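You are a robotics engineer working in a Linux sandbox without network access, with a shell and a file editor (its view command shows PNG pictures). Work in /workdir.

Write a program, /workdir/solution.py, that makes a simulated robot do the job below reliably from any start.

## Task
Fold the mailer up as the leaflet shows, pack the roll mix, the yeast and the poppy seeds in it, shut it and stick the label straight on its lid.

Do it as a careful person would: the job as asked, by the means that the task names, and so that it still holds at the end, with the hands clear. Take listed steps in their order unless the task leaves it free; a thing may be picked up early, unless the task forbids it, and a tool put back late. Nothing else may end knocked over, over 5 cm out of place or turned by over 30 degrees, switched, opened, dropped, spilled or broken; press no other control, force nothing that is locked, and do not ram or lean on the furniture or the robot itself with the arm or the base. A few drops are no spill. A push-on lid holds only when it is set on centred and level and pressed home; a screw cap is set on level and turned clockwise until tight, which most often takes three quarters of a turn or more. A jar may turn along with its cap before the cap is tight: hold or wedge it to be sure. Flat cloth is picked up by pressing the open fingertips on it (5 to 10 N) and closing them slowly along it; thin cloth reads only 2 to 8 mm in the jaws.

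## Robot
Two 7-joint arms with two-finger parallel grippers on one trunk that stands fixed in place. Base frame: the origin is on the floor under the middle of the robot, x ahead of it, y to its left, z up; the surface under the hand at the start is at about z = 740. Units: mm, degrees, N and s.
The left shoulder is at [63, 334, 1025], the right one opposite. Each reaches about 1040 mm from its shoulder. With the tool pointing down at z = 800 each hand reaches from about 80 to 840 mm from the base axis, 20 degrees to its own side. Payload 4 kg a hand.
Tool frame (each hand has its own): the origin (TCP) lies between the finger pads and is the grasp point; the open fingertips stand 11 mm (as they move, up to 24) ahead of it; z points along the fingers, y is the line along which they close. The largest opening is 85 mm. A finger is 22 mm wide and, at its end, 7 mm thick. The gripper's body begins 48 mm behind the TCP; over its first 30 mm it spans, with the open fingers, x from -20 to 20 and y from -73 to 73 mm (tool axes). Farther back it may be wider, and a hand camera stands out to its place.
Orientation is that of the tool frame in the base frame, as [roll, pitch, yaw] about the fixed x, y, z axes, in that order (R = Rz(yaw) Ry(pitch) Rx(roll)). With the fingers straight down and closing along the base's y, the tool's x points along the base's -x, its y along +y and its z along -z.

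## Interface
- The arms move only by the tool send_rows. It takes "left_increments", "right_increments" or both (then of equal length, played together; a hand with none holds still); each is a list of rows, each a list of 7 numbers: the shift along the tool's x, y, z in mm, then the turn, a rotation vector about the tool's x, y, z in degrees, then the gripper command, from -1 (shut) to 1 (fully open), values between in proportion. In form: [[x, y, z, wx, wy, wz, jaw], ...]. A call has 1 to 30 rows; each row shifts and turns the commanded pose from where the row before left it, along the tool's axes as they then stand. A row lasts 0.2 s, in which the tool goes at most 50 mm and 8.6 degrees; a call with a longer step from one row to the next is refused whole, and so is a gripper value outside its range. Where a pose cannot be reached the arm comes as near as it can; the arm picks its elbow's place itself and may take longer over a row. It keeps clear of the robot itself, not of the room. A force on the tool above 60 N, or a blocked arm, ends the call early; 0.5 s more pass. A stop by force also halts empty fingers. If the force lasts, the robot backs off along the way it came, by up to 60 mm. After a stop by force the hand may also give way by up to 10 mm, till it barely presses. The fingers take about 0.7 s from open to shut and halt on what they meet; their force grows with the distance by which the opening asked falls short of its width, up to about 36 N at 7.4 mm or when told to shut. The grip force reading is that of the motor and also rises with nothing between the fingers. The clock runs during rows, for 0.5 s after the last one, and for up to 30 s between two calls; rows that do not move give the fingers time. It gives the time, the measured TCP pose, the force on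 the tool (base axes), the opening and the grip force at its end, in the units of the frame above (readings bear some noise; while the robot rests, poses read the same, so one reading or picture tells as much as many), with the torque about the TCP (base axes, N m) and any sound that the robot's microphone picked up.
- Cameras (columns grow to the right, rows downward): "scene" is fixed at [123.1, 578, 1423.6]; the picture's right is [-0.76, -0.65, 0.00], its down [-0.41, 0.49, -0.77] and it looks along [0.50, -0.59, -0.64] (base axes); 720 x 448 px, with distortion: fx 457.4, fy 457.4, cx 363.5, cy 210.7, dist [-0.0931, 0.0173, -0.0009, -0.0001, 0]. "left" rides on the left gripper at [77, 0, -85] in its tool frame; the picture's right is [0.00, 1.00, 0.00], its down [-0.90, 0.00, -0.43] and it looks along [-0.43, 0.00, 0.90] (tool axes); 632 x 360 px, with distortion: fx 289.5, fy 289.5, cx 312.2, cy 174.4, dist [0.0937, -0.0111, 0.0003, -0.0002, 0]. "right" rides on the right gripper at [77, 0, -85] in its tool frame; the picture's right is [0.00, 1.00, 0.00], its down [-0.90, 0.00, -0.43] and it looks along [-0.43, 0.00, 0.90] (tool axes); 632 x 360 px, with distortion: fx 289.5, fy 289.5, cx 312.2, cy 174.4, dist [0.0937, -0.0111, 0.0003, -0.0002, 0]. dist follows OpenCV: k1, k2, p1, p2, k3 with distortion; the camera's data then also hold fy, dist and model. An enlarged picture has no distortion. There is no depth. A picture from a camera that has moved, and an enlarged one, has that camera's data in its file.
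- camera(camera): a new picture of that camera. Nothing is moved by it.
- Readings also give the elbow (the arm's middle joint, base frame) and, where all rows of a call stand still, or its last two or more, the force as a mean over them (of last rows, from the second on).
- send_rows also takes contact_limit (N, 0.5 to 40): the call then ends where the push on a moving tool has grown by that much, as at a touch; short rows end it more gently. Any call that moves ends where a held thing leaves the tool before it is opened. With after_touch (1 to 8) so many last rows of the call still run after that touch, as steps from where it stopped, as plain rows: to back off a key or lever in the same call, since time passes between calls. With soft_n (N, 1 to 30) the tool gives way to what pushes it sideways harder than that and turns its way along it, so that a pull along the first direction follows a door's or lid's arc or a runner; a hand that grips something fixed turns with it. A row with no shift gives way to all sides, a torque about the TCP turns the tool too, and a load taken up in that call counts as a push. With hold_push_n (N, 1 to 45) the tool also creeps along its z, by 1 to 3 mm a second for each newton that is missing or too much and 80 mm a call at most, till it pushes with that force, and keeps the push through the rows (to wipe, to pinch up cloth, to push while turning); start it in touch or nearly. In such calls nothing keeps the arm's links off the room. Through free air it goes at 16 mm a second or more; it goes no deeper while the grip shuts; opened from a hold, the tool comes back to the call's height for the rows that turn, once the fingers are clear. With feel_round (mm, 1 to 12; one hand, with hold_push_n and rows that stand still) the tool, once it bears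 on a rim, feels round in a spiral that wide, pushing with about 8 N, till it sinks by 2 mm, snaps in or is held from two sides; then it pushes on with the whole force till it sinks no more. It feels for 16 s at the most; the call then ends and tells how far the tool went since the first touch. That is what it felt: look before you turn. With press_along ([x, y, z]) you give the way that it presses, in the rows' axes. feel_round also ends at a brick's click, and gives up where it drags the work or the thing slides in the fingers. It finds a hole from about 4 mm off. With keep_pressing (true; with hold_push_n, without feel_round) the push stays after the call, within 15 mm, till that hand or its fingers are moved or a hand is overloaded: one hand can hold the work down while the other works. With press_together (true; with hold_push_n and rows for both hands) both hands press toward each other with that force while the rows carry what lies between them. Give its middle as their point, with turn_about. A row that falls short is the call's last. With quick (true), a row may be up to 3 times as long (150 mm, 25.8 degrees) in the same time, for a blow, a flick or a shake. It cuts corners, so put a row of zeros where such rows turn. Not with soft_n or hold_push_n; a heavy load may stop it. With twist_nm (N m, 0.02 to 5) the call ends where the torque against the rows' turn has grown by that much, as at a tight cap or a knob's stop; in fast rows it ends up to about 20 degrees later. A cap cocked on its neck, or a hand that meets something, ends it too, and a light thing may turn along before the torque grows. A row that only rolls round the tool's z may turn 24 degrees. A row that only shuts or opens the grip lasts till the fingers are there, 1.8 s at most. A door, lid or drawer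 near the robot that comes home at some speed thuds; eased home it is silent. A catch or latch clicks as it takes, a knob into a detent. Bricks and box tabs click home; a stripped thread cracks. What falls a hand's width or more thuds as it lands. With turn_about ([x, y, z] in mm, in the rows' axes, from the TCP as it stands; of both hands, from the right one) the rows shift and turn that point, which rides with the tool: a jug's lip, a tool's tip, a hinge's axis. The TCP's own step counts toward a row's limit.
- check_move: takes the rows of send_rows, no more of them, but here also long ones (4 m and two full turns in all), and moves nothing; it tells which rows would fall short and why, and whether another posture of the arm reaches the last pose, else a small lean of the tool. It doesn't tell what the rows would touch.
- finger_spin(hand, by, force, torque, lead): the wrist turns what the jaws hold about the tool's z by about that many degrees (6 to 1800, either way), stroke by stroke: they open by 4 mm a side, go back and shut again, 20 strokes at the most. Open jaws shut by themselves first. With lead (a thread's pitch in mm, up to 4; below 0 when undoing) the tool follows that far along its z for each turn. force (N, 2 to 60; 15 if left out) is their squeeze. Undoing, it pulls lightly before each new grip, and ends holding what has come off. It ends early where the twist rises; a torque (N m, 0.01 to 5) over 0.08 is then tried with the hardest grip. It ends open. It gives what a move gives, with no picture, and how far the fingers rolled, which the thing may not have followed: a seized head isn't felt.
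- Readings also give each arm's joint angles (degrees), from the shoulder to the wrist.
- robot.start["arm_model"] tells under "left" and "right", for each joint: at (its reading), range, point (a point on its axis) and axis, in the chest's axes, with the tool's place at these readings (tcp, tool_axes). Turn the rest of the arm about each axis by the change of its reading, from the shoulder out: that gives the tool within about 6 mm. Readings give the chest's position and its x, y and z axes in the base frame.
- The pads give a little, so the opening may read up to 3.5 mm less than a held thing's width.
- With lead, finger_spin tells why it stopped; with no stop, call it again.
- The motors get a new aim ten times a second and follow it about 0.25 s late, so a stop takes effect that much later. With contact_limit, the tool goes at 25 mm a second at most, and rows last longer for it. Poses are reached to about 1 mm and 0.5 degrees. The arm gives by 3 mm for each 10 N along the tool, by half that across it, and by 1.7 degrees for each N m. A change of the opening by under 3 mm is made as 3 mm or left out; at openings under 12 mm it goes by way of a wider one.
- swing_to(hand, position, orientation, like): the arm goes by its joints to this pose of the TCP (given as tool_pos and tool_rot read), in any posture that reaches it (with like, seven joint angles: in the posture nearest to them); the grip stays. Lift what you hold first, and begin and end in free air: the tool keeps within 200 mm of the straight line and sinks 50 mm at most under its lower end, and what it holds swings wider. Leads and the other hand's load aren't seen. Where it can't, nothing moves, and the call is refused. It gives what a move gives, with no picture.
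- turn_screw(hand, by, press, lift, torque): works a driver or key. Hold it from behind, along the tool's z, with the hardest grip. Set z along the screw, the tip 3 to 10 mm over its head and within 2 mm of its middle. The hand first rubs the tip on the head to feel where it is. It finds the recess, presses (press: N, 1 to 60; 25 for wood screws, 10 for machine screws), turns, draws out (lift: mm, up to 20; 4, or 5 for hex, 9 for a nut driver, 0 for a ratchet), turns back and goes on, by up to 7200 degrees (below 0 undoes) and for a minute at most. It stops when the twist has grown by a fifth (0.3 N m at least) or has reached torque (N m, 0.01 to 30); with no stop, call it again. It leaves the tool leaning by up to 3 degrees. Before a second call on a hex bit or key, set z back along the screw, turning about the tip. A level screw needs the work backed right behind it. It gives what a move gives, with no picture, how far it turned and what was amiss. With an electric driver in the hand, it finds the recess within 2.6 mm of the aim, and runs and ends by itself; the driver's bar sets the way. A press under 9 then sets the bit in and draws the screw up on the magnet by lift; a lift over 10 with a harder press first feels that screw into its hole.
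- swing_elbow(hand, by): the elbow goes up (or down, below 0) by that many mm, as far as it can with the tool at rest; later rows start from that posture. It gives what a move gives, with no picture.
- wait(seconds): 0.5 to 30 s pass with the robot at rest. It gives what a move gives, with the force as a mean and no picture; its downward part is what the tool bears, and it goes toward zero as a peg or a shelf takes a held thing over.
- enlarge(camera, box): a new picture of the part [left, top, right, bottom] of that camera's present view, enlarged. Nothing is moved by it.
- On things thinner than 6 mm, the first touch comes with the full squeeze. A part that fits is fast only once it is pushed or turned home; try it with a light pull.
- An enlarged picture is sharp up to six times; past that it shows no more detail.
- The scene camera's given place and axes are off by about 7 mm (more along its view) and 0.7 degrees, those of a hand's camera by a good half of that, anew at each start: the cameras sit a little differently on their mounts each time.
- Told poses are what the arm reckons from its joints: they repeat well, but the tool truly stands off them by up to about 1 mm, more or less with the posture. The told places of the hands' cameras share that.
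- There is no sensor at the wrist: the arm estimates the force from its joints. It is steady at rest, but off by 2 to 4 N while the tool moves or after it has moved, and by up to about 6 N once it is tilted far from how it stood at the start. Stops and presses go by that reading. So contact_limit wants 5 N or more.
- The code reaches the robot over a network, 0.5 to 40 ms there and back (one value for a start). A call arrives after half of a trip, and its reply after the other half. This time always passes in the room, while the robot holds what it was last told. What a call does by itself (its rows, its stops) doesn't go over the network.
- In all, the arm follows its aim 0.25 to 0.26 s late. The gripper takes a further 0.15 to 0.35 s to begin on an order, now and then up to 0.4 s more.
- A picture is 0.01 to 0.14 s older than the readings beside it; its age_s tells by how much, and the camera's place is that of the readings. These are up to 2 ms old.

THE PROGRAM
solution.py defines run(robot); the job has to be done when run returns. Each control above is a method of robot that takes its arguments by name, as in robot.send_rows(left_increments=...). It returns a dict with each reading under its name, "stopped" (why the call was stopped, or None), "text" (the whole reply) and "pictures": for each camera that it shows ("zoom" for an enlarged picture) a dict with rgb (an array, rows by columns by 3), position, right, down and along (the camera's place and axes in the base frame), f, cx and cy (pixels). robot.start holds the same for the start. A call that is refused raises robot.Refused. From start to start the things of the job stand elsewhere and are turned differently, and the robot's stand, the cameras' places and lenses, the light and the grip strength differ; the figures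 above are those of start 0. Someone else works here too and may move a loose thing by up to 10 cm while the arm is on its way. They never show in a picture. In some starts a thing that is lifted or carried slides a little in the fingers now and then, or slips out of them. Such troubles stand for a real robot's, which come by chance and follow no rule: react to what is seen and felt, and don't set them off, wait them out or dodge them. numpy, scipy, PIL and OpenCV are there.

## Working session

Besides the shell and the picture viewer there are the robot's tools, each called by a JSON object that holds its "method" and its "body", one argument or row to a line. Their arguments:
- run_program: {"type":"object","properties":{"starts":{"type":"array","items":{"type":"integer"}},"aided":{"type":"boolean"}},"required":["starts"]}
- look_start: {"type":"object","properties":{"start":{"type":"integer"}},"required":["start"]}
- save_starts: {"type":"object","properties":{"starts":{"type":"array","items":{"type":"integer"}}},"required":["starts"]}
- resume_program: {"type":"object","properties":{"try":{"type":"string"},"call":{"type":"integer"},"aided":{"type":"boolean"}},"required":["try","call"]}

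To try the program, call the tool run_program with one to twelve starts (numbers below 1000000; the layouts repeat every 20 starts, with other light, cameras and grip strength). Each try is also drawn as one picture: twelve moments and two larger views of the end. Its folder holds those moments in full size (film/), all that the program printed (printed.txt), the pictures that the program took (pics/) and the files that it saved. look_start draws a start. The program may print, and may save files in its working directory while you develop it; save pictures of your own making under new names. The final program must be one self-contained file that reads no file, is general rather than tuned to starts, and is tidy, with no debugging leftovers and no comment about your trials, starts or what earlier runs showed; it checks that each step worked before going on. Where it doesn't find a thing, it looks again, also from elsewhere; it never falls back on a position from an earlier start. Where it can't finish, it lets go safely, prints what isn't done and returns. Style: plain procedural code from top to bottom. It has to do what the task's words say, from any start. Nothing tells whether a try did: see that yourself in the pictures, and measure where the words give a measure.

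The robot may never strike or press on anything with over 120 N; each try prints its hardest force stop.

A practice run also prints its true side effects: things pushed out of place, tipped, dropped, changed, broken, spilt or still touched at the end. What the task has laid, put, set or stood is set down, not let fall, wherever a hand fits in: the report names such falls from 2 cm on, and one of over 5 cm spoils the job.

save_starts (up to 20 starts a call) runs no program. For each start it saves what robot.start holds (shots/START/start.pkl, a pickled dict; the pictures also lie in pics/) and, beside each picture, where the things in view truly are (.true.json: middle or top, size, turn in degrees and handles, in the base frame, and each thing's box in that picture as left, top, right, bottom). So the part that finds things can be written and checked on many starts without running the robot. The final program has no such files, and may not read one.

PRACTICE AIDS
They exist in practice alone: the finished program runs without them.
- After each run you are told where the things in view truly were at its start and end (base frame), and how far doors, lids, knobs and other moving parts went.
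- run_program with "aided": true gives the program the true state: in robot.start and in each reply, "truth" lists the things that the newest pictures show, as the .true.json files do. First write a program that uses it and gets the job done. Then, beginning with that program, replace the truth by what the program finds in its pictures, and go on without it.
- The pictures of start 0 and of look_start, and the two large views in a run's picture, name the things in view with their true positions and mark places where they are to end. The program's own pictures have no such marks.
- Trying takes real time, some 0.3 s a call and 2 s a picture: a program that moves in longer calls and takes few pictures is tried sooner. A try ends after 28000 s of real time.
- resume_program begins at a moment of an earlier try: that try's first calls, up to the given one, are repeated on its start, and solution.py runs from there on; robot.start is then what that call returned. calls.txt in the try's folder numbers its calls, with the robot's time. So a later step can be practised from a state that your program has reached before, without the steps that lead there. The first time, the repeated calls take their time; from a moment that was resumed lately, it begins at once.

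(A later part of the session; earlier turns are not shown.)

View /workdir/runs/066_start228/film.png

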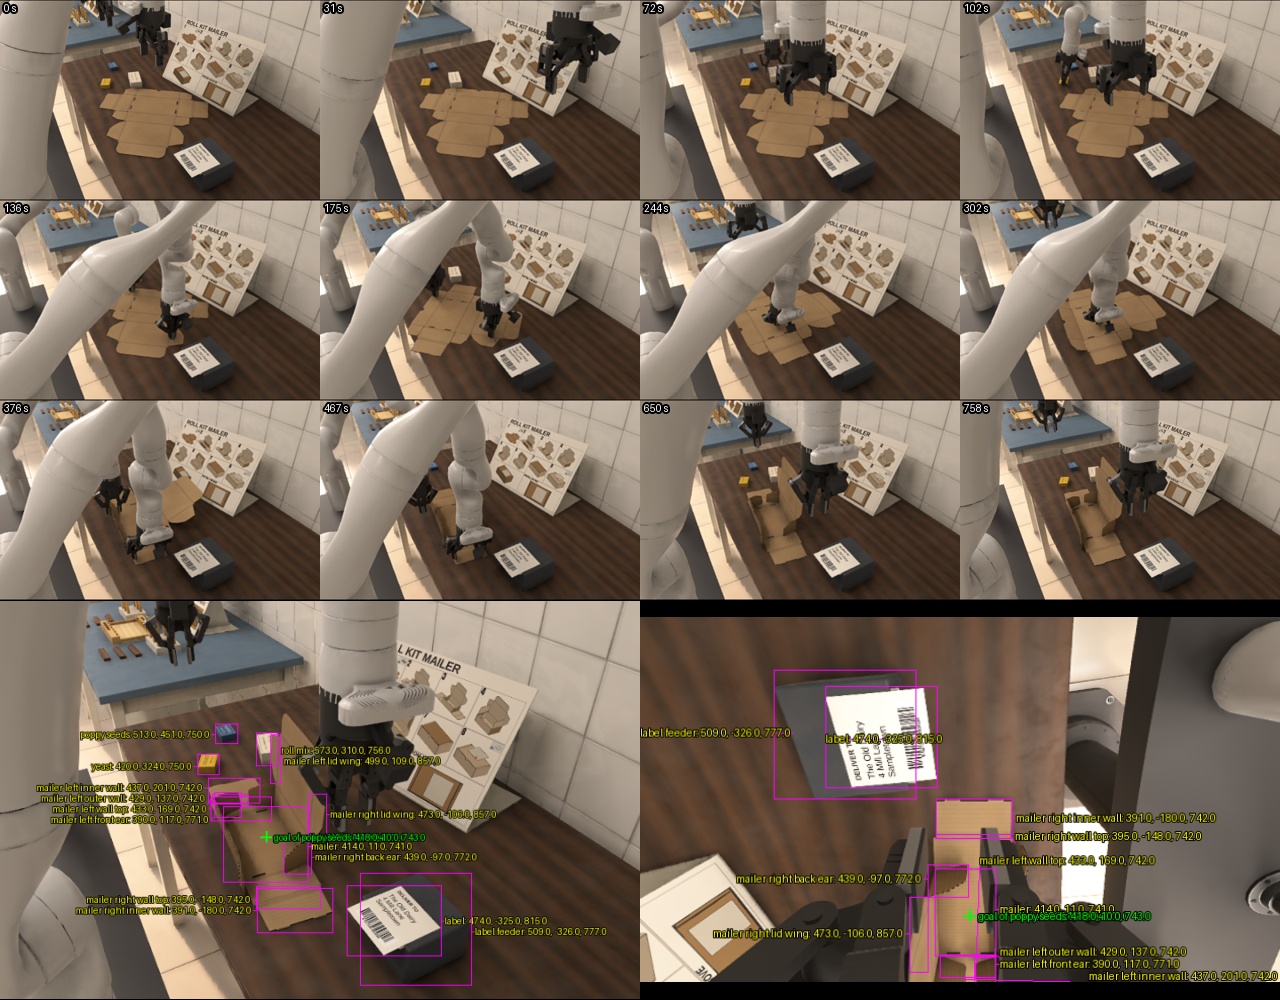

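```bash
cd /workdir; ls; ls dev; wc -l dev/*.py; cat dev/core.py
```

```text
__pycache__
dev
dev_ctx4
dev_ctx5
dev_ctx6
dev_ctx7
dev_ctx8
pics
runs
shots
solution.py
start0
colours.py
core.py
devtools.py
drift.py
dry.py
e1.py
e1_full.py
elbow.py
final.sh
final_a.py
fold.py
geo.py
grip.py
head.py
label.py
layouts.py
lib0.py
main.py
mk.sh
model.py
mont.py
offline.py
pack.py
place.py
see.py
shut.py
sub.py
top.py
undef.py
unused.py
v.py
    30 dev/colours.py
   324 dev/core.py
    94 dev/devtools.py
    33 dev/drift.py
    51 dev/dry.py
     6 dev/e1.py
     6 dev/e1_full.py
    10 dev/elbow.py
  1660 dev/final_a.py
   296 dev/fold.py
    37 dev/geo.py
    23 dev/grip.py
     5 dev/head.py
   169 dev/label.py
     8 dev/layouts.py
   122 dev/lib0.py
    66 dev/main.py
    73 dev/model.py
    12 dev/mont.py
    38 dev/offline.py
   231 dev/pack.py
   121 dev/place.py
   395 dev/see.py
   101 dev/shut.py
     2 dev/sub.py
    19 dev/top.py
    11 dev/undef.py
    13 dev/unused.py
     7 dev/v.py
  3963 total
import re

import numpy as np
import cv2
from scipy.optimize import least_squares
from scipy.spatial.transform import Rotation

X, Y, Z = np.eye(3)
HANDS = {1: 'right', -1: 'left'}
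JOINT_LIMITS = np.array([175, 126, 175, 145, 175, 117, 175.])
CAMERA = np.array([77, 0, -85.])
state = {}


class Failed(Exception):
    """A step did not work."""


class OutOfReach(Failed):
    """An arm's joints came to their ends."""


def check(condition, trouble):
    if not condition:
        raise Failed(trouble)


def vec(*values):
    return np.array(values, float)


def unit(v):
    v = np.asarray(v, float)
    return v / np.linalg.norm(v)


def turn(axis, degrees):
    return Rotation.from_rotvec(unit(axis) * np.radians(degrees)).as_matrix()


def sin(degrees):
    return np.sin(np.radians(degrees))


def cos(degrees):
    return np.cos(np.radians(degrees))


def wrap(degrees, period=360):
    return (degrees + period / 2) % period - period / 2


# ---------------------------------------------------------------- the arms

def measured(s):
    reply, name = state['reply'], HANDS[s]
    return (np.array(reply[name + '_tool_pos'], float),
            Rotation.from_euler('xyz', reply[name + '_tool_rot'], degrees=True).as_matrix())


def force(s):
    return np.array(state['reply'][HANDS[s] + '_wrist_force'], float)


def opening(s):
    return state['reply'][HANDS[s] + '_gripper_width']


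def begin(robot):
    state.clear()
    state.update(robot=robot, reply=robot.start, table=740.0, clicks=0, surveys=0, overloads=0)
    state.update(hold=None, raised=set(), creases={}, packs={}, reached=np.zeros(3))
    state['mount'] = {s: np.zeros(6) for s in HANDS}
    state['aim'] = {s: measured(s) for s in HANDS}
    state['jaw'] = {s: float(np.clip(opening(s), 0, 85)) for s in HANDS}
    set_mailer(0, 0, 0)


def tip_length(width):
    """How far the fingertips stand ahead of the tool's origin at an opening."""
    return np.sqrt(57.5 ** 2 - (width / 2 - 5.5) ** 2) - 33.2


def blend(a, b, k):
    swing = Rotation.from_matrix(a[1].T @ b[1]).as_rotvec()
    return a[0] + (b[0] - a[0]) * k, a[1] @ Rotation.from_rotvec(swing * k).as_matrix()


def row_count(a, b, step, angle):
    swing = np.degrees(Rotation.from_matrix(a[1].T @ b[1]).magnitude())
    return int(np.ceil(max(1, np.linalg.norm(b[0] - a[0]) / step, swing / angle) - 1e-6))


def send(tracks, carrying=False, **options):
    """Play one pose per row. A hand without a track gets rows that stand still, so that it keeps its push.

    Returns False if a touch that was asked for ended the move or if a carried thing was lost."""
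    count = max(len(track) for track in tracks.values())
    tracks = {s: tracks.get(s, [state['aim'][s]] * count) for s in HANDS}
    first = 0
    while first < count:
        rows, last = {}, min(count, first + 30)
        for s, name in HANDS.items():
            rows[name + '_increments'] = [
                [*(a[1].T @ (b[0] - a[0])).round(5).tolist(),
                 *Rotation.from_matrix(a[1].T @ b[1]).as_rotvec(degrees=True).round(5).tolist(), state['jaw'][s] / 42.5 - 1]
                for a, b in zip([state['aim'][s]] + tracks[s][first:last], tracks[s][first:last])]
        reply = state['reply'] = state['robot'].send_rows(**rows, **options)
        trace(reply, tracks)  # DEV
        state['clicks'] += sum(line.count('click') for line in reply['text'].splitlines() if line.startswith('heard'))
        why = reply['stopped'] or ('out of reach' if 'out of reach' in reply['text'] else None)
        if why is None:
            state['aim'].update({s: tracks[s][last - 1] for s in HANDS})
            first = last
            continue
        for s in HANDS:
            if np.linalg.norm(force(s)) < 15 or 'limit' in why:
                state['aim'][s] = measured(s)
        if 'as much as was asked' in why or ('left the tool' in why and carrying):
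            return False
        state['overloads'] += 'limit' in why
        check('left the tool' in why or why == 'out of reach', 'an arm was stopped: ' + why)
        first = min(count - 1, first + int(re.search(r'row (\d+)', reply['stopped'] or reply['text']).group(1)) - 1)
        if why == 'out of reach':
            for s, name in HANDS.items():
                if name + ' hand out of reach' in reply['text']:
                    state['aim'][s] = measured(s)
                    if row_count(measured(s), tracks[s][first], 12, 3.5) > 1:
                        raise OutOfReach(f'the {name} hand cannot reach a pose')
            first += 1
        if first < count and not move_both({s: [tracks[s][first]] for s in HANDS}, step=30, carrying=carrying, **options):
            return False
        first += 1
    return True


def move_both(ways, step=40, angle=8, **options):
    """Take each hand through its list of poses; the lists are equally long and played together."""
    tracks = {s: [] for s in ways}
    for i in range(len(next(iter(ways.values())))):
        starts = {s: ways[s][i - 1] if i else state['aim'][s] for s in ways}
        count = max(row_count(starts[s], ways[s][i], step, angle) for s in ways)
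        for s in ways:
            tracks[s] += [blend(starts[s], ways[s][i], (k + 1) / count) for k in range(count)]
    return send(tracks, **options)


def move(s, *poses, **options):
    return move_both({s: poses}, **options)


def shift(s, by, **options):
    position, axes = state['aim'][s]
    return move(s, (position + by, axes), **options)


def stay(seconds):
    return send({1: [state['aim'][1]] * max(1, round(seconds / 0.2))})


def set_jaw(s, width):
    state['jaw'][s] = float(width)
    stay(1.2)


def posture(s, pose, swivel):
    """Joint angles for a tool pose with the elbow swung outward by so many degrees, or None."""
    position, axes = pose
    shoulder = vec(60, -330 * s, 1025)
    wrist = position - 309.5 * axes[:, 2]
    span = np.linalg.norm(wrist - shoulder)
    if not 235 < span < 730:
        return None
    line = (wrist - shoulder) / span
    along = (420.8 ** 2 - 314.3 ** 2 + span ** 2) / (2 * span)
    elbow = shoulder + along * line + np.sqrt(420.8 ** 2 - along ** 2) * (turn(line, s * swivel) @ unit(Z - line * line[2]))
    frame, angles = np.eye(3), []
    for link in (elbow - shoulder, wrist - elbow, axes[:, 2]):
        x, y, z = frame.T @ unit(link)
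        about_z, about_y = np.degrees(np.arctan2(y, x)), np.degrees(np.arccos(np.clip(z, -1, 1)))
        frame = frame @ turn(Z, about_z) @ turn(Y, about_y)
        angles += [about_z, about_y]
    x, y, _ = -frame.T @ axes[:, 0]
    return vec(*angles, np.degrees(np.arctan2(y, x))) * [s, 1, -s, 1, -s, 1, -s]


def best_swivel(s, poses):
    """The elbow's place that keeps the joints farthest from their ends through these poses, and that margin."""
    best = (-np.inf, 20, -180)
    for swivel in range(-20, 71, 10):
        joints = [posture(s, pose, swivel) for pose in poses]
        if any(q is None for q in joints):
            continue
        margin = (JOINT_LIMITS - np.abs(np.unwrap(joints, period=360, axis=0))).min()
        best = max(best, (min(margin, 20) - 0.2 * abs(swivel - 20), swivel, margin))
    return best[1:]


def in_reach(s, pose):
    """The pose, drawn toward the shoulder if the arm is too short for it."""
    position, axes = pose
    span = position - 309.5 * axes[:, 2] - vec(60, -330 * s, 1025)
    level = np.hypot(*span[:2])
    return position - span * [1, 1, 0] * max(0, 1 - np.sqrt(700 ** 2 - span[2] ** 2) / level), axes


def swing(s, *poses):
    """Go by the joints to the first pose, in a posture that also suits the others."""
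    position, axes = poses[0]
    like = posture(s, poses[0], best_swivel(s, poses)[0])
    check(like is not None, 'a pose is out of reach')
    state['reply'] = state['robot'].swing_to(
        hand=HANDS[s], position=position.tolist(), like=like.tolist(),
        orientation=Rotation.from_matrix(axes).as_euler('xyz', degrees=True).tolist())
    trace(state['reply'], None, f'swing {s} {best_swivel(s, poses)}' if best_swivel(s, poses)[1] < 8 else None)  # DEV
    state['aim'][s] = poses[0]


def raise_elbow(s, height):
    """An elbow sinks while a level hand rolls; lift it to a height over the table."""
    lacking = state['table'] + height - state['reply'][HANDS[s] + '_elbow'][2]
    if lacking > 20:
        state['reply'] = state['robot'].swing_elbow(hand=HANDS[s], by=float(lacking))
        trace(state['reply'], None)  # DEV


# ---------------------------------------------------------------- poses in the mailer's frame
# u points to the mailer's right, v to its back (the lid), z up; the origin is on the table under the base's middle.

def set_mailer(x, y, yaw):
    state['origin'], state['frame'] = vec(x, y, state['table']), turn(Z, yaw)


def mailer_pose():
    return vec(*state['origin'][:2], np.degrees(np.arctan2(state['frame'][1, 0], state['frame'][0, 0])))


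def to_world(point):
    return state['origin'] + state['frame'] @ np.asarray(point, float)


def to_mailer(point):
    return state['frame'].T @ (point - state['origin'])


def stance(camera, lean_u=0, lean_v=0):
    """Tool axes: the hand leans from its fingertips toward +u and +v by these angles, its camera stands out that way."""
    z = -unit([np.tan(np.radians(lean_u)), np.tan(np.radians(lean_v)), 1])
    x = unit(np.asarray(camera, float) - z * (z @ camera))
    return np.column_stack([x, np.cross(z, x), z])


def spot(axes, width=0, lead=None, pad=None):
    """A point of the fingertips in the tool's frame: their middle, the middle of the outer edge that leads
    in a direction, or the end of the pad that faces a direction."""
    point = vec(0, 0, tip_length(width))
    if lead is not None:
        x, y, _ = axes.T @ np.asarray(lead, float)
        point += [11 * np.sign(x), 0, 0] if abs(x) > abs(y) else [0, (7 + width / 2) * np.sign(y), 0]
    if pad is not None:
        point[1] -= width / 2 * np.sign(axes[:, 1] @ pad)
    return point


def at(point, axes, width=0, **which):
    world = state['frame'] @ axes
    return to_world(point) - world @ spot(axes, width, **which), world


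def tip(s, width=0, **which):
    position, axes = measured(s)
    return to_mailer(position + axes @ spot(state['frame'].T @ axes, width, **which))


def park_pose(s, axes):
    return vec(400, np.clip(state['origin'][1] - s * 330, -520, 520), state['table'] + 290), upright(axes)


def park(s):
    position, axes = state['aim'][s]
    rest = park_pose(s, axes)
    try:
        move(s, (vec(*position[:2], max(position[2], state['table'] + 210)), axes), rest)
    except OutOfReach:
        swing(s, rest)


def upright(axes):
    """The tool's axes when it points straight down with its camera toward the same side."""
    return stance(axes[:, 0] * [1, 1, 0])


def move_in_frame(s, by, **options):
    return shift(s, state['frame'] @ np.asarray(by, float), **options)


def above(pose, height):
    return pose[0] + Z * height, pose[1]


def press_down(newtons, *hands):
    """Press the fingertips, which stand just over the work, straight down on it."""
    stay(0.4)
    free = {s: force(s) for s in hands}
    inward = {s: unit((vec(60, -330 * s, 0) - state['aim'][s][0]) * [1, 1, 0]) for s in hands}
    steps = {s: -Z * (4 + newtons / 6) + inward[s] * newtons / 20 for s in hands}
    for _ in range(7):
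        move_both({s: [(state['aim'][s][0] + steps[s], state['aim'][s][1])] for s in hands}, step=5)
        loads = {s: force(s) - free[s] for s in hands}
        if all(abs(newtons - load[2]) < 3 and np.hypot(*load[:2]) < 3 for load in loads.values()):
            return
        for s, load in loads.items():
            depth = np.clip((newtons - load[2]) / 2.2, -8, 9)
            steps[s] = -Z * depth + inward[s] * depth * 0.3 + load * [0.25, 0.25, 0]


def rise(height, *hands):
    """Take hands straight up until their fingertips are this far over the table."""
    ways = {}
    for s in hands:
        position, axes = measured(s)[0], state['aim'][s][1]
        lacking = state['table'] + height - (position + axes @ spot(axes, state['jaw'][s]))[2]
        ways[s] = [(position + Z * min(5, max(lacking, 0)), axes), (position + Z * max(lacking, 0), axes)]
    move_both(ways, step=30)
```

```bash
cd /workdir; cat dev/fold.py
```

```text
# ---------------------------------------------------------------- folding

# The ways of holding the mailer down: the place on the hand's side, the hand's lean outward, its opening and its force.
HOLDS = {'blank': ((35, 15, 0), 25, 0, 36), 'back wall': ((35, 100, 0), 25, 0, 33), 'strip': ((190, 0, 0), 8, 85, 35),
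         'floor': ((45, 0, 0), 15, 0, 35), 'rim': ((103.3, -16, 56.2), 20, 62, 30)}


def hold_pose(s, name):
    (u, v, z), lean, width, _ = HOLDS[name]
    return at([u * s, v, z + 6 + 11 * sin(lean)], stance(X * s, lean * s, 0), width)


def hold(s, name, newtons=None):
    """Hold the card down with the fingertips of one hand; more gently once an arm has been overloaded."""
    state['jaw'][s] = HOLDS[name][2]
    move(s, above(hold_pose(s, name), 130))
    check(move(s, hold_pose(s, name), contact_limit=12), 'something is in the way of the hand that is to hold the mailer')
    press_down(newtons or max(HOLDS[name][3] - 4 * state['overloads'], 27), s)
    state['hold'] = (s, name)


def release():
    state['hold'] = None
    rise(190, 1, -1)


def take_hold(s, name, newtons=None):
    release()
    park(-s)
    prepare(s, HOLDS[name][2], hold_pose(s, name))
    hold(s, name, newtons)


def set_to_work(s, held_by, width, *poses):
    """Have the other hand hold the mailer, and bring this one over it, turned for the poses to come."""
    if state['hold'] != (-s, held_by):
        take_hold(-s, held_by)
    prepare(s, width, *poses)
    check(np.hypot(*(measured(-s)[0] - hold_pose(-s, held_by)[0])[:2]) < 18, 'the mailer has moved under the hand')


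def lift_flap(s, hinge, inward, camera, length, preloads):
    """Raise a flat flap by the friction of a pad on its edge, while the other hand holds the blank, and pinch it upright."""
    hinge, inward = np.asarray(hinge, float), np.asarray(inward, float)

    def pad(out, height, width=85):
        return at(hinge - inward * out + Z * height, stance(camera, *(-2.5 * inward[:2])), width, pad=inward)

    for preload in preloads:
        state['jaw'][s] = 85
        move(s, pad(length + 10, 90), pad(length + 10, 15))
        move(s, pad(length + 8, -1.5), step=8)
        move(s, pad(length - 4, -1.5), step=4)
        short = (state['aim'][s][0] - measured(s)[0]) @ state['frame'] @ inward - 4
        move_in_frame(-s, -inward * preload * 0.6, step=4)
        move(s, pad(length + short - preload, -1.5), step=4)
        note('preload', preload, f'short {short:.1f}', push(s))  # DEV
        move(s, *[pad(short + (length - preload) * cos(a), (length - preload * 0.6) * sin(a) - 1 + min(a / 5, 3))
                  for a in range(6, 67, 6)], step=8)
        log('flap')  # DEV
        move(s, pad(length + 14, 56), step=15)
        move_in_frame(-s, inward * preload * 0.6, step=4)
        state['jaw'][s] = 60
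        move(s, pad(length + 12, 56, 60))
        move(s, pad(length + 12, 10, 60), *[pad(length * cos(a), length * sin(a) - 11, 60) for a in (21, 28, 36, 44, 50)],
             pad(24, 33, 60), step=10)
        log('second')  # DEV
        state['jaw'][s] = 36
        move(s, pad(10, 31, 36), step=6)
        state['jaw'][s] = 0
        stay(0.4)
        move(s, at(hinge + Z * 30, stance(camera)), step=4)
        stay(0.8)
        log(f'pinched {opening(s)}')  # DEV
        if opening(s) > 1.4:
            return
        rise(100, s)
        view(s)
    raise Failed('a flap does not come up')


def break_creases():
    """Lift the front wall; then, with the back wall held flat, tip the base up by it."""
    def tipped(angle):
        lean = angle / 3
        return at([-28, 59 - 118 * cos(angle) + 30 * sin(lean), 118 * sin(angle) + 30 * cos(lean)], stance(-X, 0, lean))

    set_to_work(-1, 'blank', 85, tipped(0))
    expect(12, {'front': angle_of('front')})
    lift_flap(-1, [-28, -59, 0], Y, -X, 57, (14, 15, 16))
    expect(12, {'front': 50, 'back': 25})
    rise(100, 1)
    hold(1, 'back wall')
    move(-1, *[tipped(a) for a in range(6, 61, 6)], step=14)
    stay(8)
    move(-1, *[tipped(a) for a in range(54, 29, -6)], step=14)
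    rise(150, 1)
    move(-1, *[tipped(a) for a in range(24, -1, -6)], step=14)
    hold(1, 'strip')
    set_jaw(-1, 30)
    rise(150, -1)
    view(-1)
    check(angle_of('back') > 12, 'the back wall still lies flat')


def press_over(s, pressing):
    """Press a wall far over and keep it there, making up for the arm's give, until its crease has set."""
    beyond = 0
    for angle in [140, 144, 148, 151, 154] + [155] * 6:
        position, axes = pressing(angle)
        onward = unit(pressing(angle + 1)[0] - position)
        move(s, (position + onward * beyond, axes), step=5)
        stay(0.4)
        beyond = np.clip(beyond + 0.8 * (position - measured(s)[0]) @ onward, 0, 16)
    log(f'over {beyond:.1f}')  # DEV


def check_wall(wall):
    expect(10, {wall: 90})
    expect(10, {f'{side} {wall} ear': -25 for side in HANDS.values()})
    view(-1)
    check(angle_of(wall) > 72, f'the {wall} wall springs back too far')


def fold_back_wall():
    def behind(angle, r=48, lean=10, u=-30):
        axes, normal = stance(Y, -lean, 0), vec(0, -sin(angle), cos(angle))
        x, y, z = axes.T @ normal
        gap = 1.5 + 11 * abs(x) + 7 * abs(y) + max(0, -z * 28)
        return at(vec(u, 59 + r * cos(angle), 1.5 + r * sin(angle)) - normal * gap, axes)

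    def over():
        return [behind(a, 188, 45, -62) for a in range(20, 131, 10)] + [behind(134, 140, 35, -62), behind(136, 90, 20, -45), behind(137)]

    set_to_work(-1, 'strip', 0, behind(20, 188, 45, -110), *over()[::2])
    expect(15, {'back': 70})
    move(-1, above(behind(20, 188, 45, -130), 130), behind(20, 188, 45, -110), *over(), step=25)
    press_over(-1, behind)
    move(-1, *over()[:4:-1], behind(70, 188, 45, -170), step=25)
    park(-1)
    check_wall('back')


def fold_front_wall():
    axes = stance(-X)

    def face(angle, r=44):
        return at([-28, -59 - r * cos(angle) - 1.5 * sin(angle), 1.5 + r * sin(angle) - 1.5 * cos(angle)], axes, lead=Y)

    set_to_work(-1, 'strip', 0, face(75), face(135))
    expect(15, {'front': 70})
    over = [at([-28, -105, 22], axes, lead=Y)] + [face(a) for a in range(75, 136, 15)]
    move(-1, at([-28, -130, 120], axes), at([-28, -130, 22], axes))
    move(-1, *over, step=12)
    press_over(-1, face)
    move(-1, *over[:0:-1], at([-28, -100, 44], axes), step=12)
    rise(150, -1)
    check_wall('front')


def fold_ears(s):
    """Wipe the two ears of one side round their creases, well past square, since they spring back."""
    def wiper(end, angle, clear=0):
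        dodge = np.interp(angle, [40, 100], [0, 1]) * (end > 0)
        axes = stance(vec(s * cos(60 * dodge), -sin(60 * dodge), 0), (30 - 10 * dodge) * s, np.interp(angle, [0, 50], [0, -14]) * (end > 0))
        along, outward = vec(s * cos(angle), -end * sin(angle), 0), vec(s * sin(angle), end * cos(angle), 0)
        x, y, _ = axes.T @ outward
        radius, height = np.interp(angle, [0, 60], [46, 42]), np.interp(angle, [60, 100], [30, 22])
        return at(vec(95 * s, 60 * end, height) + along * radius + outward * (1.5 + 11 * abs(x) + 8 * abs(y) + clear), axes)

    set_to_work(s, 'strip' if s < 0 else 'floor', 0, wiper(1, -45), wiper(1, 125), wiper(-1, 125))
    leaning = stance(X * s, 30 * s, 0)
    ears = {1: HANDS[s] + ' back ear', -1: HANDS[s] + ' front ear'}
    for end, ear in ears.items():
        expect(20, {ear: 70})
        move(s, at([165 * s, 6 + 119 * end, 160], leaning), at([125 * s, 6 + 119 * end, 30], leaning))
        move(s, *[wiper(end, a) for a in range(-35, 126, 10)], step=10)
        log('ear', HANDS[s])  # DEV
        stay(6)
        move(s, *[wiper(end, a) for a in range(120, 49, -10)], step=14)
        move(s, wiper(end, 40, 10), at([170 * s, 50 * end, 50], leaning), at([180 * s, 50 * end, 160], leaning))
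    view(s)
    check(min(angle_of(ear) for ear in ears.values()) > 30, 'an ear still sticks out')
    expect(0, {ear: 70 for ear in ears.values()})


def side_at(s, spread, outer, top, inner):
    expect(spread, {HANDS[s] + ' outer wall': outer, HANDS[s] + ' wall top': top, HANDS[s] + ' inner wall': inner})


def raise_side_wall(s):
    """Lift the side's outer strip, pinch it and draw the whole side upright by it."""
    expect(12, {HANDS[s] + ' inner wall': 0})
    lift_flap(s, [160 * s, 0, 0], -X * s, -Y, 58.3, (10, 13, 15))
    side_at(s, 10, 5, 5, 35)
    expect(6, {'front': 84, 'back': 84})
    slack = 0
    for a in range(12, 93, 10):
        outward = vec(s * cos(a), 0, sin(a))
        move(s, at(vec(98 * s, 0, 30) + outward * [62, 0, 59] + outward * slack, stance(-Y)), step=12)
        slack = np.clip(slack + 0.7 * (measured(s)[0] - state['aim'][s][0]) @ state['frame'] @ outward, -15, 5)
        note('draw', a, f'{slack:.1f}', push(s), push(-s))  # DEV
    stay(5)
    check(opening(s) > 1.4, 'a side has slipped from the fingers')
    side_at(s, 12, 52, 10, 25)
    state['raised'].add(s)
    state['clicks'] = 0
    set_jaw(s, 30)
    rise(160, s)
    log('raised', HANDS[s])  # DEV


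def nudge_walls(s):
    """Push the front wall and the lid upright, so that the ears stand low enough for the side to roll over them."""
    axes = stance(-Y)
    state['jaw'][s] = 0
    move(s, at([65 * s, -105, 160], axes), at([65 * s, -105, 45], axes))
    move(s, at([65 * s, -55, 45], axes, lead=Y), step=10)
    move(s, at([65 * s, -95, 45], axes), at([65 * s, -95, 120], axes), at([60 * s, -10, 255], axes),
         at([55 * s, 140, 255], stance(-Y, 0, -12)), at([55 * s, 140, 200], axes))
    move(s, at([55 * s, 44, 200], axes, lead=-Y), step=15)
    move(s, at([55 * s, 100, 200], axes), at([55 * s, 100, 255], axes), at([150 * s, 0, 255], axes))
    log('nudged', HANDS[s])  # DEV


def roll_side_wall(s):
    """Roll the inner wall over with one finger while the other one comes down outside the outer wall."""
    axes = stance(-Y)
    state['jaw'][s] = 48
    move(s, at([175 * s, 0, 150], axes, 48, pad=X * s), at([175 * s, 0, 92], axes, 48, pad=X * s))
    move(s, *[at([u * s, 0, z], axes, 48, pad=X * s) for u, z in ((125, 96), (95, 96), (75, 88), (64, 76), (58, 64), (56, 54))], step=10)
    log('roll', HANDS[s])  # DEV
    for gap, height in ((42, 45), (34, 37), (24, 30), (14, 27)):
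        state['jaw'][s] = gap
        move(s, at([102 * s, 0, height], axes, gap, pad=-X * s), step=3)
    log(f'gap {opening(s)}', HANDS[s])  # DEV


def click_side_wall(s):
    """Lean the hand along the wall, which the jaws guide, until its palm presses the wall's top and the tabs snap into their slots."""
    axes = stance(-Y, 0, -40)
    move(s, at([95 * s, 30, 22], axes), step=8, angle=6)
    free = force(s)
    for gap in (9, 8, 9.5, 6.5):
        set_jaw(s, gap)
        for height in (15, 10, 6, 2, -2, -6):
            move(s, at([95 * s, 30, height], axes), step=2.5)
            if (force(s) - free)[2] > (26 if state['clicks'] >= 2 else 36):
                break
        log(f'down {gap} {height} {opening(s)}', HANDS[s])  # DEV
        if state['clicks'] >= 2:
            break
        state['jaw'][s] = 14
        move(s, at([95 * s, 30, 17], axes), step=5)
    state['jaw'][s] = 24
    move(s, at([95 * s, 30, 20], axes), step=5)
    move(s, at([95 * s, 0, 110], stance(-Y, 0, -20)))


def make_room_on_left():
    """Clear the left side's way of packs and draw the mailer to where the left arm can press that side home."""
    release()
    park(1)
    for name in PACKS:
        seek_pack(name)
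    room = footprint(SIDE_ROOM, left_side_place(mailer_pose()))
    for name in packs_within(room):
        set_aside(name, room | footprint(present_shape(), mailer_pose(), 20))
    if mailer_pose()[1] > left_side_place(mailer_pose())[1] + 5:
        take_hold(1, 'floor', 12)
        way = left_side_place(mailer_pose()) - mailer_pose()
        shift(1, way * 1.12, step=10)
        set_mailer(*(mailer_pose() + way))
        release()


def fold_side(s):
    side = HANDS[s]
    set_to_work(s, 'floor', 85, at([220 * s, 0, 0], stance(-Y)), at([98 * s, 0, 89], stance(-Y)), at([95 * s, 30, 12], stance(-Y, 0, -40)))
    if s not in state['raised']:
        raise_side_wall(s)
    if state['clicks'] < 2:
        if s > 0:
            nudge_walls(s)
        side_at(s, 15, 70, 60, 80)
        expect(4, {'front': 89, 'back': 89})
        roll_side_wall(s)
        click_side_wall(s)
    if state['clicks'] < 2:
        view(s)
        check(angle_of(side + ' outer wall') > 82, 'the tabs of a side wall do not snap into their slots')
    side_at(s, 0, 90, 90, 90)
    expect(0, {side + ' front ear': 90, side + ' back ear': 90})
    log('up', HANDS[s])  # DEV
```

```bash
cd /workdir; cat dev/place.py dev/main.py; ls runs | tail; ls runs/066*
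```

```text
# ---------------------------------------------------------------- making room

def zone(*rectangles):
    return np.array([slab(rectangle(*sides), 0, 1) for sides in rectangles])


# The room that the hands need round the mailer: free of fixtures, free of packs, and free for lifting the left side.
HAND_ROOM = zone((0, 272, -65, 65), (0, 250, -170, 170), (-100, 195, 0, 285))
FOLD_ROOM = zone((-235, 235, -75, 75), (-190, 190, -145, 145), (-150, 150, 0, 295))
SIDE_ROOM = zone((-262, 0, -80, 80), (-190, 190, -145, 145), (-150, 150, 0, 200))
# The cameras' first places: ahead, out to the hand's side, their heading and their lean.
SURVEY = ((520, 470, 90, -8), (600, 130, 0, -5), (520, -30, -90, 0))


def survey():
    """Look the table over from several sides, each time from other places."""
    pictures, aside = [], vec(-40, 0, 20) * state['surveys']
    state['surveys'] += 1
    for s, places in ((1, SURVEY[:1]), (-1, SURVEY[::-1]), (1, SURVEY[1:])):
        for ahead, out, heading, lean in places:
            axes = turn(Z, -s * heading) @ stance(X, lean, 0)
            swing(s, (vec(ahead, -s * out, state['table'] + 450) + aside - axes @ CAMERA, axes))
            pictures.append(photograph(s))
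    calibrate(pictures)
    bare = (top_view(pictures, 'wood')[0] > 0.45) | footprint(present_shape(), mailer_pose(), 12)
    for name in PACKS:
        state['packs'][name] = find_pack(name, pictures, clearance(~bare) < 50)
    bare = clearance(clearance(~(bare | packs_footprint(25))) < 9) > 9
    off_table = (bare[:, abs(GRID[1][0]) < 500].mean(1) < 0.55) & (GRID[0][:, 0] < state['origin'][0])
    state['edge'] = GRID[0][off_table, 0].max(initial=GRID[0].min()) + CELL / 2
    state['bare'] = bare | (GRID[0] < state['edge'] + 10)
    state['feeder'] = find_label(pictures)
    note('edge', state['edge'])  # DEV
    park(1)
    for name in PACKS:
        if state['packs'][name] is None:
            seek_pack(name)


def packs_footprint(margin, *but):
    return np.any([footprint(pack_shape(name), place, margin) for name, place in state['packs'].items()
                   if place is not None and name not in but] + [np.zeros(GRID[0].shape, bool)], 0)


def packs_within(area):
    return [name for name, place in state['packs'].items() if (footprint(pack_shape(name), place) & area).any()]


def left_side_place(place):
    """The left arm cannot press the left wall home close to its shoulder; the mailer may have to go to the right for that."""
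    return vec(place[0], min(place[1], 52 + 0.8 * (place[0] - 410)), place[2])


def folding_room(place):
    return footprint(FOLD_ROOM, place) | footprint(SIDE_ROOM, left_side_place(place))


def next_stroke(place, goal, pivot):
    """Where one stroke takes the blank. A large turn is made in parts, about a pivot that has room round it."""
    twist = wrap(goal[2] - place[2])
    if abs(twist) <= 45:
        return vec(*goal[:2], place[2] + twist)
    middle = place[:2] + 60 * turn(Z, place[2])[:2, 1]
    yaw = place[2] + 45 * np.sign(twist) * (np.linalg.norm(middle - pivot) < 25)
    return vec(*(pivot - 60 * turn(Z, yaw)[:2, 1]), yaw)


def slide_blank(target):
    """Slide and turn the flat blank under the fingertips of both hands."""
    start = mailer_pose()
    points = np.array([(u * k, v, 0) for u, v in ((150, 0), (115, 85), (115, -85), (95, 185), (0, 215), (0, -85)) for k in (1, -1)], float)
    ends = np.array([placed(points, place) for place in (start, target)])
    off_table = ends[..., 0].min(0) < max(state['edge'] + 30, 280)
    downs = {s: at(points[np.argmin(s * ends[..., 1].sum(0) + 1e4 * off_table)] + Z * 7,
                   turn(Z, -(start[2] + target[2]) / 2) @ stance(-Y * s)) for s in HANDS}
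    for s in HANDS:
        if state['aim'][s][1][:, 0] @ downs[s][1][:, 0] < 0.5 or state['jaw'][s]:
            turn_hand(s, 0, downs[s])
    move_both({s: [above(downs[s], 150)] for s in HANDS})
    if not look(1, -1) or np.linalg.norm(mailer_pose() - start) > 12:
        return
    move_both({s: [downs[s]] for s in HANDS})
    press_down(11, 1, -1)
    held = {s: (to_mailer(state['aim'][s][0]), state['frame'].T @ state['aim'][s][1]) for s in HANDS}
    ways = {s: [] for s in HANDS}
    for k in np.linspace(0.14, 1.12, 8):
        set_mailer(*(start + (target - start) * [min(1.12, 1.5 * k), min(1.12, 1.5 * k), k]))
        for s in HANDS:
            ways[s].append((to_world(held[s][0]), state['frame'] @ held[s][1]))
    move_both(ways, step=12, angle=3)
    set_mailer(*target)
    rise(220, 1, -1)


def place_blank():
    """Bring the blank square in front of the robot, where the hands have room to fold it."""
    places = [vec(max(state['edge'] + 145, 410), y, -90) for y in range(-50, 201, 5)]
    goal = min(places, key=lambda place: 20 * (footprint(HAND_ROOM, place) > state['bare']).sum()
               + 60 * len(packs_within(folding_room(place))) + abs(place[1] - 20))
    room = np.minimum(clearance(state['bare']), 255) - 0.1 * np.hypot(GRID[0] - goal[0] - 60, GRID[1] - goal[1])
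    best = np.where(GRID[0] > max(state['edge'] + 170, 420), room, -np.inf).argmax()
    pivot = vec(GRID[0].flat[best], GRID[1].flat[best])
    note('goal', goal, 'pivot', pivot)  # DEV
    for _ in range(12):
        place, swept = mailer_pose(), folding_room(goal)
        if np.linalg.norm(place[:2] - goal[:2]) < 9 and abs(wrap(place[2] - goal[2])) < 3:
            return
        for _ in range(6):
            before, place = place, next_stroke(place, goal, pivot)
            for k in np.linspace(0.2, 1, 5):
                swept |= footprint(present_shape(), before + (place - before) * k, 6)
        for name in packs_within(swept):
            park(1)
            set_aside(name, swept)
        slide_blank(next_stroke(mailer_pose(), goal, pivot))
        if not look(1, -1):
            park(1)
            view(-1)
    raise Failed('the blank cannot be brought into place')


# ---------------------------------------------------------------- the job

STEPS = (('find the things', survey),
         ('bring the blank into place', place_blank),
         ('break the creases of the front and back walls', break_creases),
         ('fold up the back wall', fold_back_wall),
         ('fold up the front wall', fold_front_wall),
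         ('fold in the left ears', fold_ears, -1),
         ('fold in the right ears', fold_ears, 1),
         ('fold up and lock the right side', fold_side, 1),
         ('make room on the left', make_room_on_left),
         ('fold up and lock the left side', fold_side, -1),
         ('pack the roll mix', pack, 'roll mix'),
         ('pack the yeast', pack, 'yeast'),
         ('pack the poppy seeds', pack, 'poppy seeds'),
         ('fold the left wing', fold_wing, -1),
         ('fold the tuck flap', fold_tuck),
         ('fold the right wing', fold_wing, 1),
         ('shut the lid', shut_lid),
         ('bring the box into place for the label', make_room_for_label),
         ('lay the label on the lid', lay_label),
         ('press the label on straight', press_label))


def back_out(s):
    """Draw a hand that leans far over back along its fingers, so that it lifts nothing as it rises."""
    position, axes = state['aim'][s]
    if axes[2, 2] > -0.65 and position[2] < state['table'] + 230:
        try:
            shift(s, -110 * axes[:, 2] + Z * 110 * max(axes[2, 2], 0), step=20)
        except OutOfReach:
            state['aim'][s] = measured(s)


def let_go():
    """Set down what a hand carries, open the fingers and take the hands up and out of the way."""
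    state.update(hold=None, aim={s: measured(s) for s in HANDS})
    for s in HANDS:
        try:
            if opening(s) > max(state['jaw'][s] + 1, 35):
                shift(s, -Z * 100, contact_limit=6, carrying=True)
            set_jaw(s, np.clip(opening(s) + 14, 24, 85))
            back_out(s)
            park(s)
        except Exception as trouble:
            print(f'The {HANDS[s]} hand could not be taken clear: {trouble}.')


def run(robot):
    begin(robot)
    for index, (what, step, *arguments) in enumerate(STEPS):
        if skip_step(index, step, arguments): continue  # DEV
        for _ in range(4):
            try:
                step(*arguments)
                break
            except Exception as trouble:
                print(f'Could not {what}: {trouble}.')
                failed_note()  # DEV
                let_go()
        else:
            print('Not done: ' + '; '.join(what for what, *_ in STEPS[index:]) + '.')
            return
    print('The mailer is folded, packed, shut and labelled.')
064_start214
065_start206
066_start221
066_start223
066_start224
066_start227
066_start228
066_start229
066_start230
066_start232
runs/066_start221:
calls.txt
film
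film.png
pics
printed.txt
solution.py

runs/066_start223:
calls.txt
film
film.png
pics
printed.txt
solution.py

runs/066_start224:
calls.txt
film
film.png
pics
printed.txt
solution.py

runs/066_start227:
calls.txt
film
film.png
pics
printed.txt
solution.py

runs/066_start228:
calls.txt
film
film.png
pics
printed.txt
solution.py

runs/066_start229:
calls.txt
film
film.png
pics
printed.txt
solution.py

runs/066_start230:
calls.txt
film
film.png
pics
printed.txt
solution.py

runs/066_start232:
calls.txt
film
film.png
pics
printed.txt
solution.py
```

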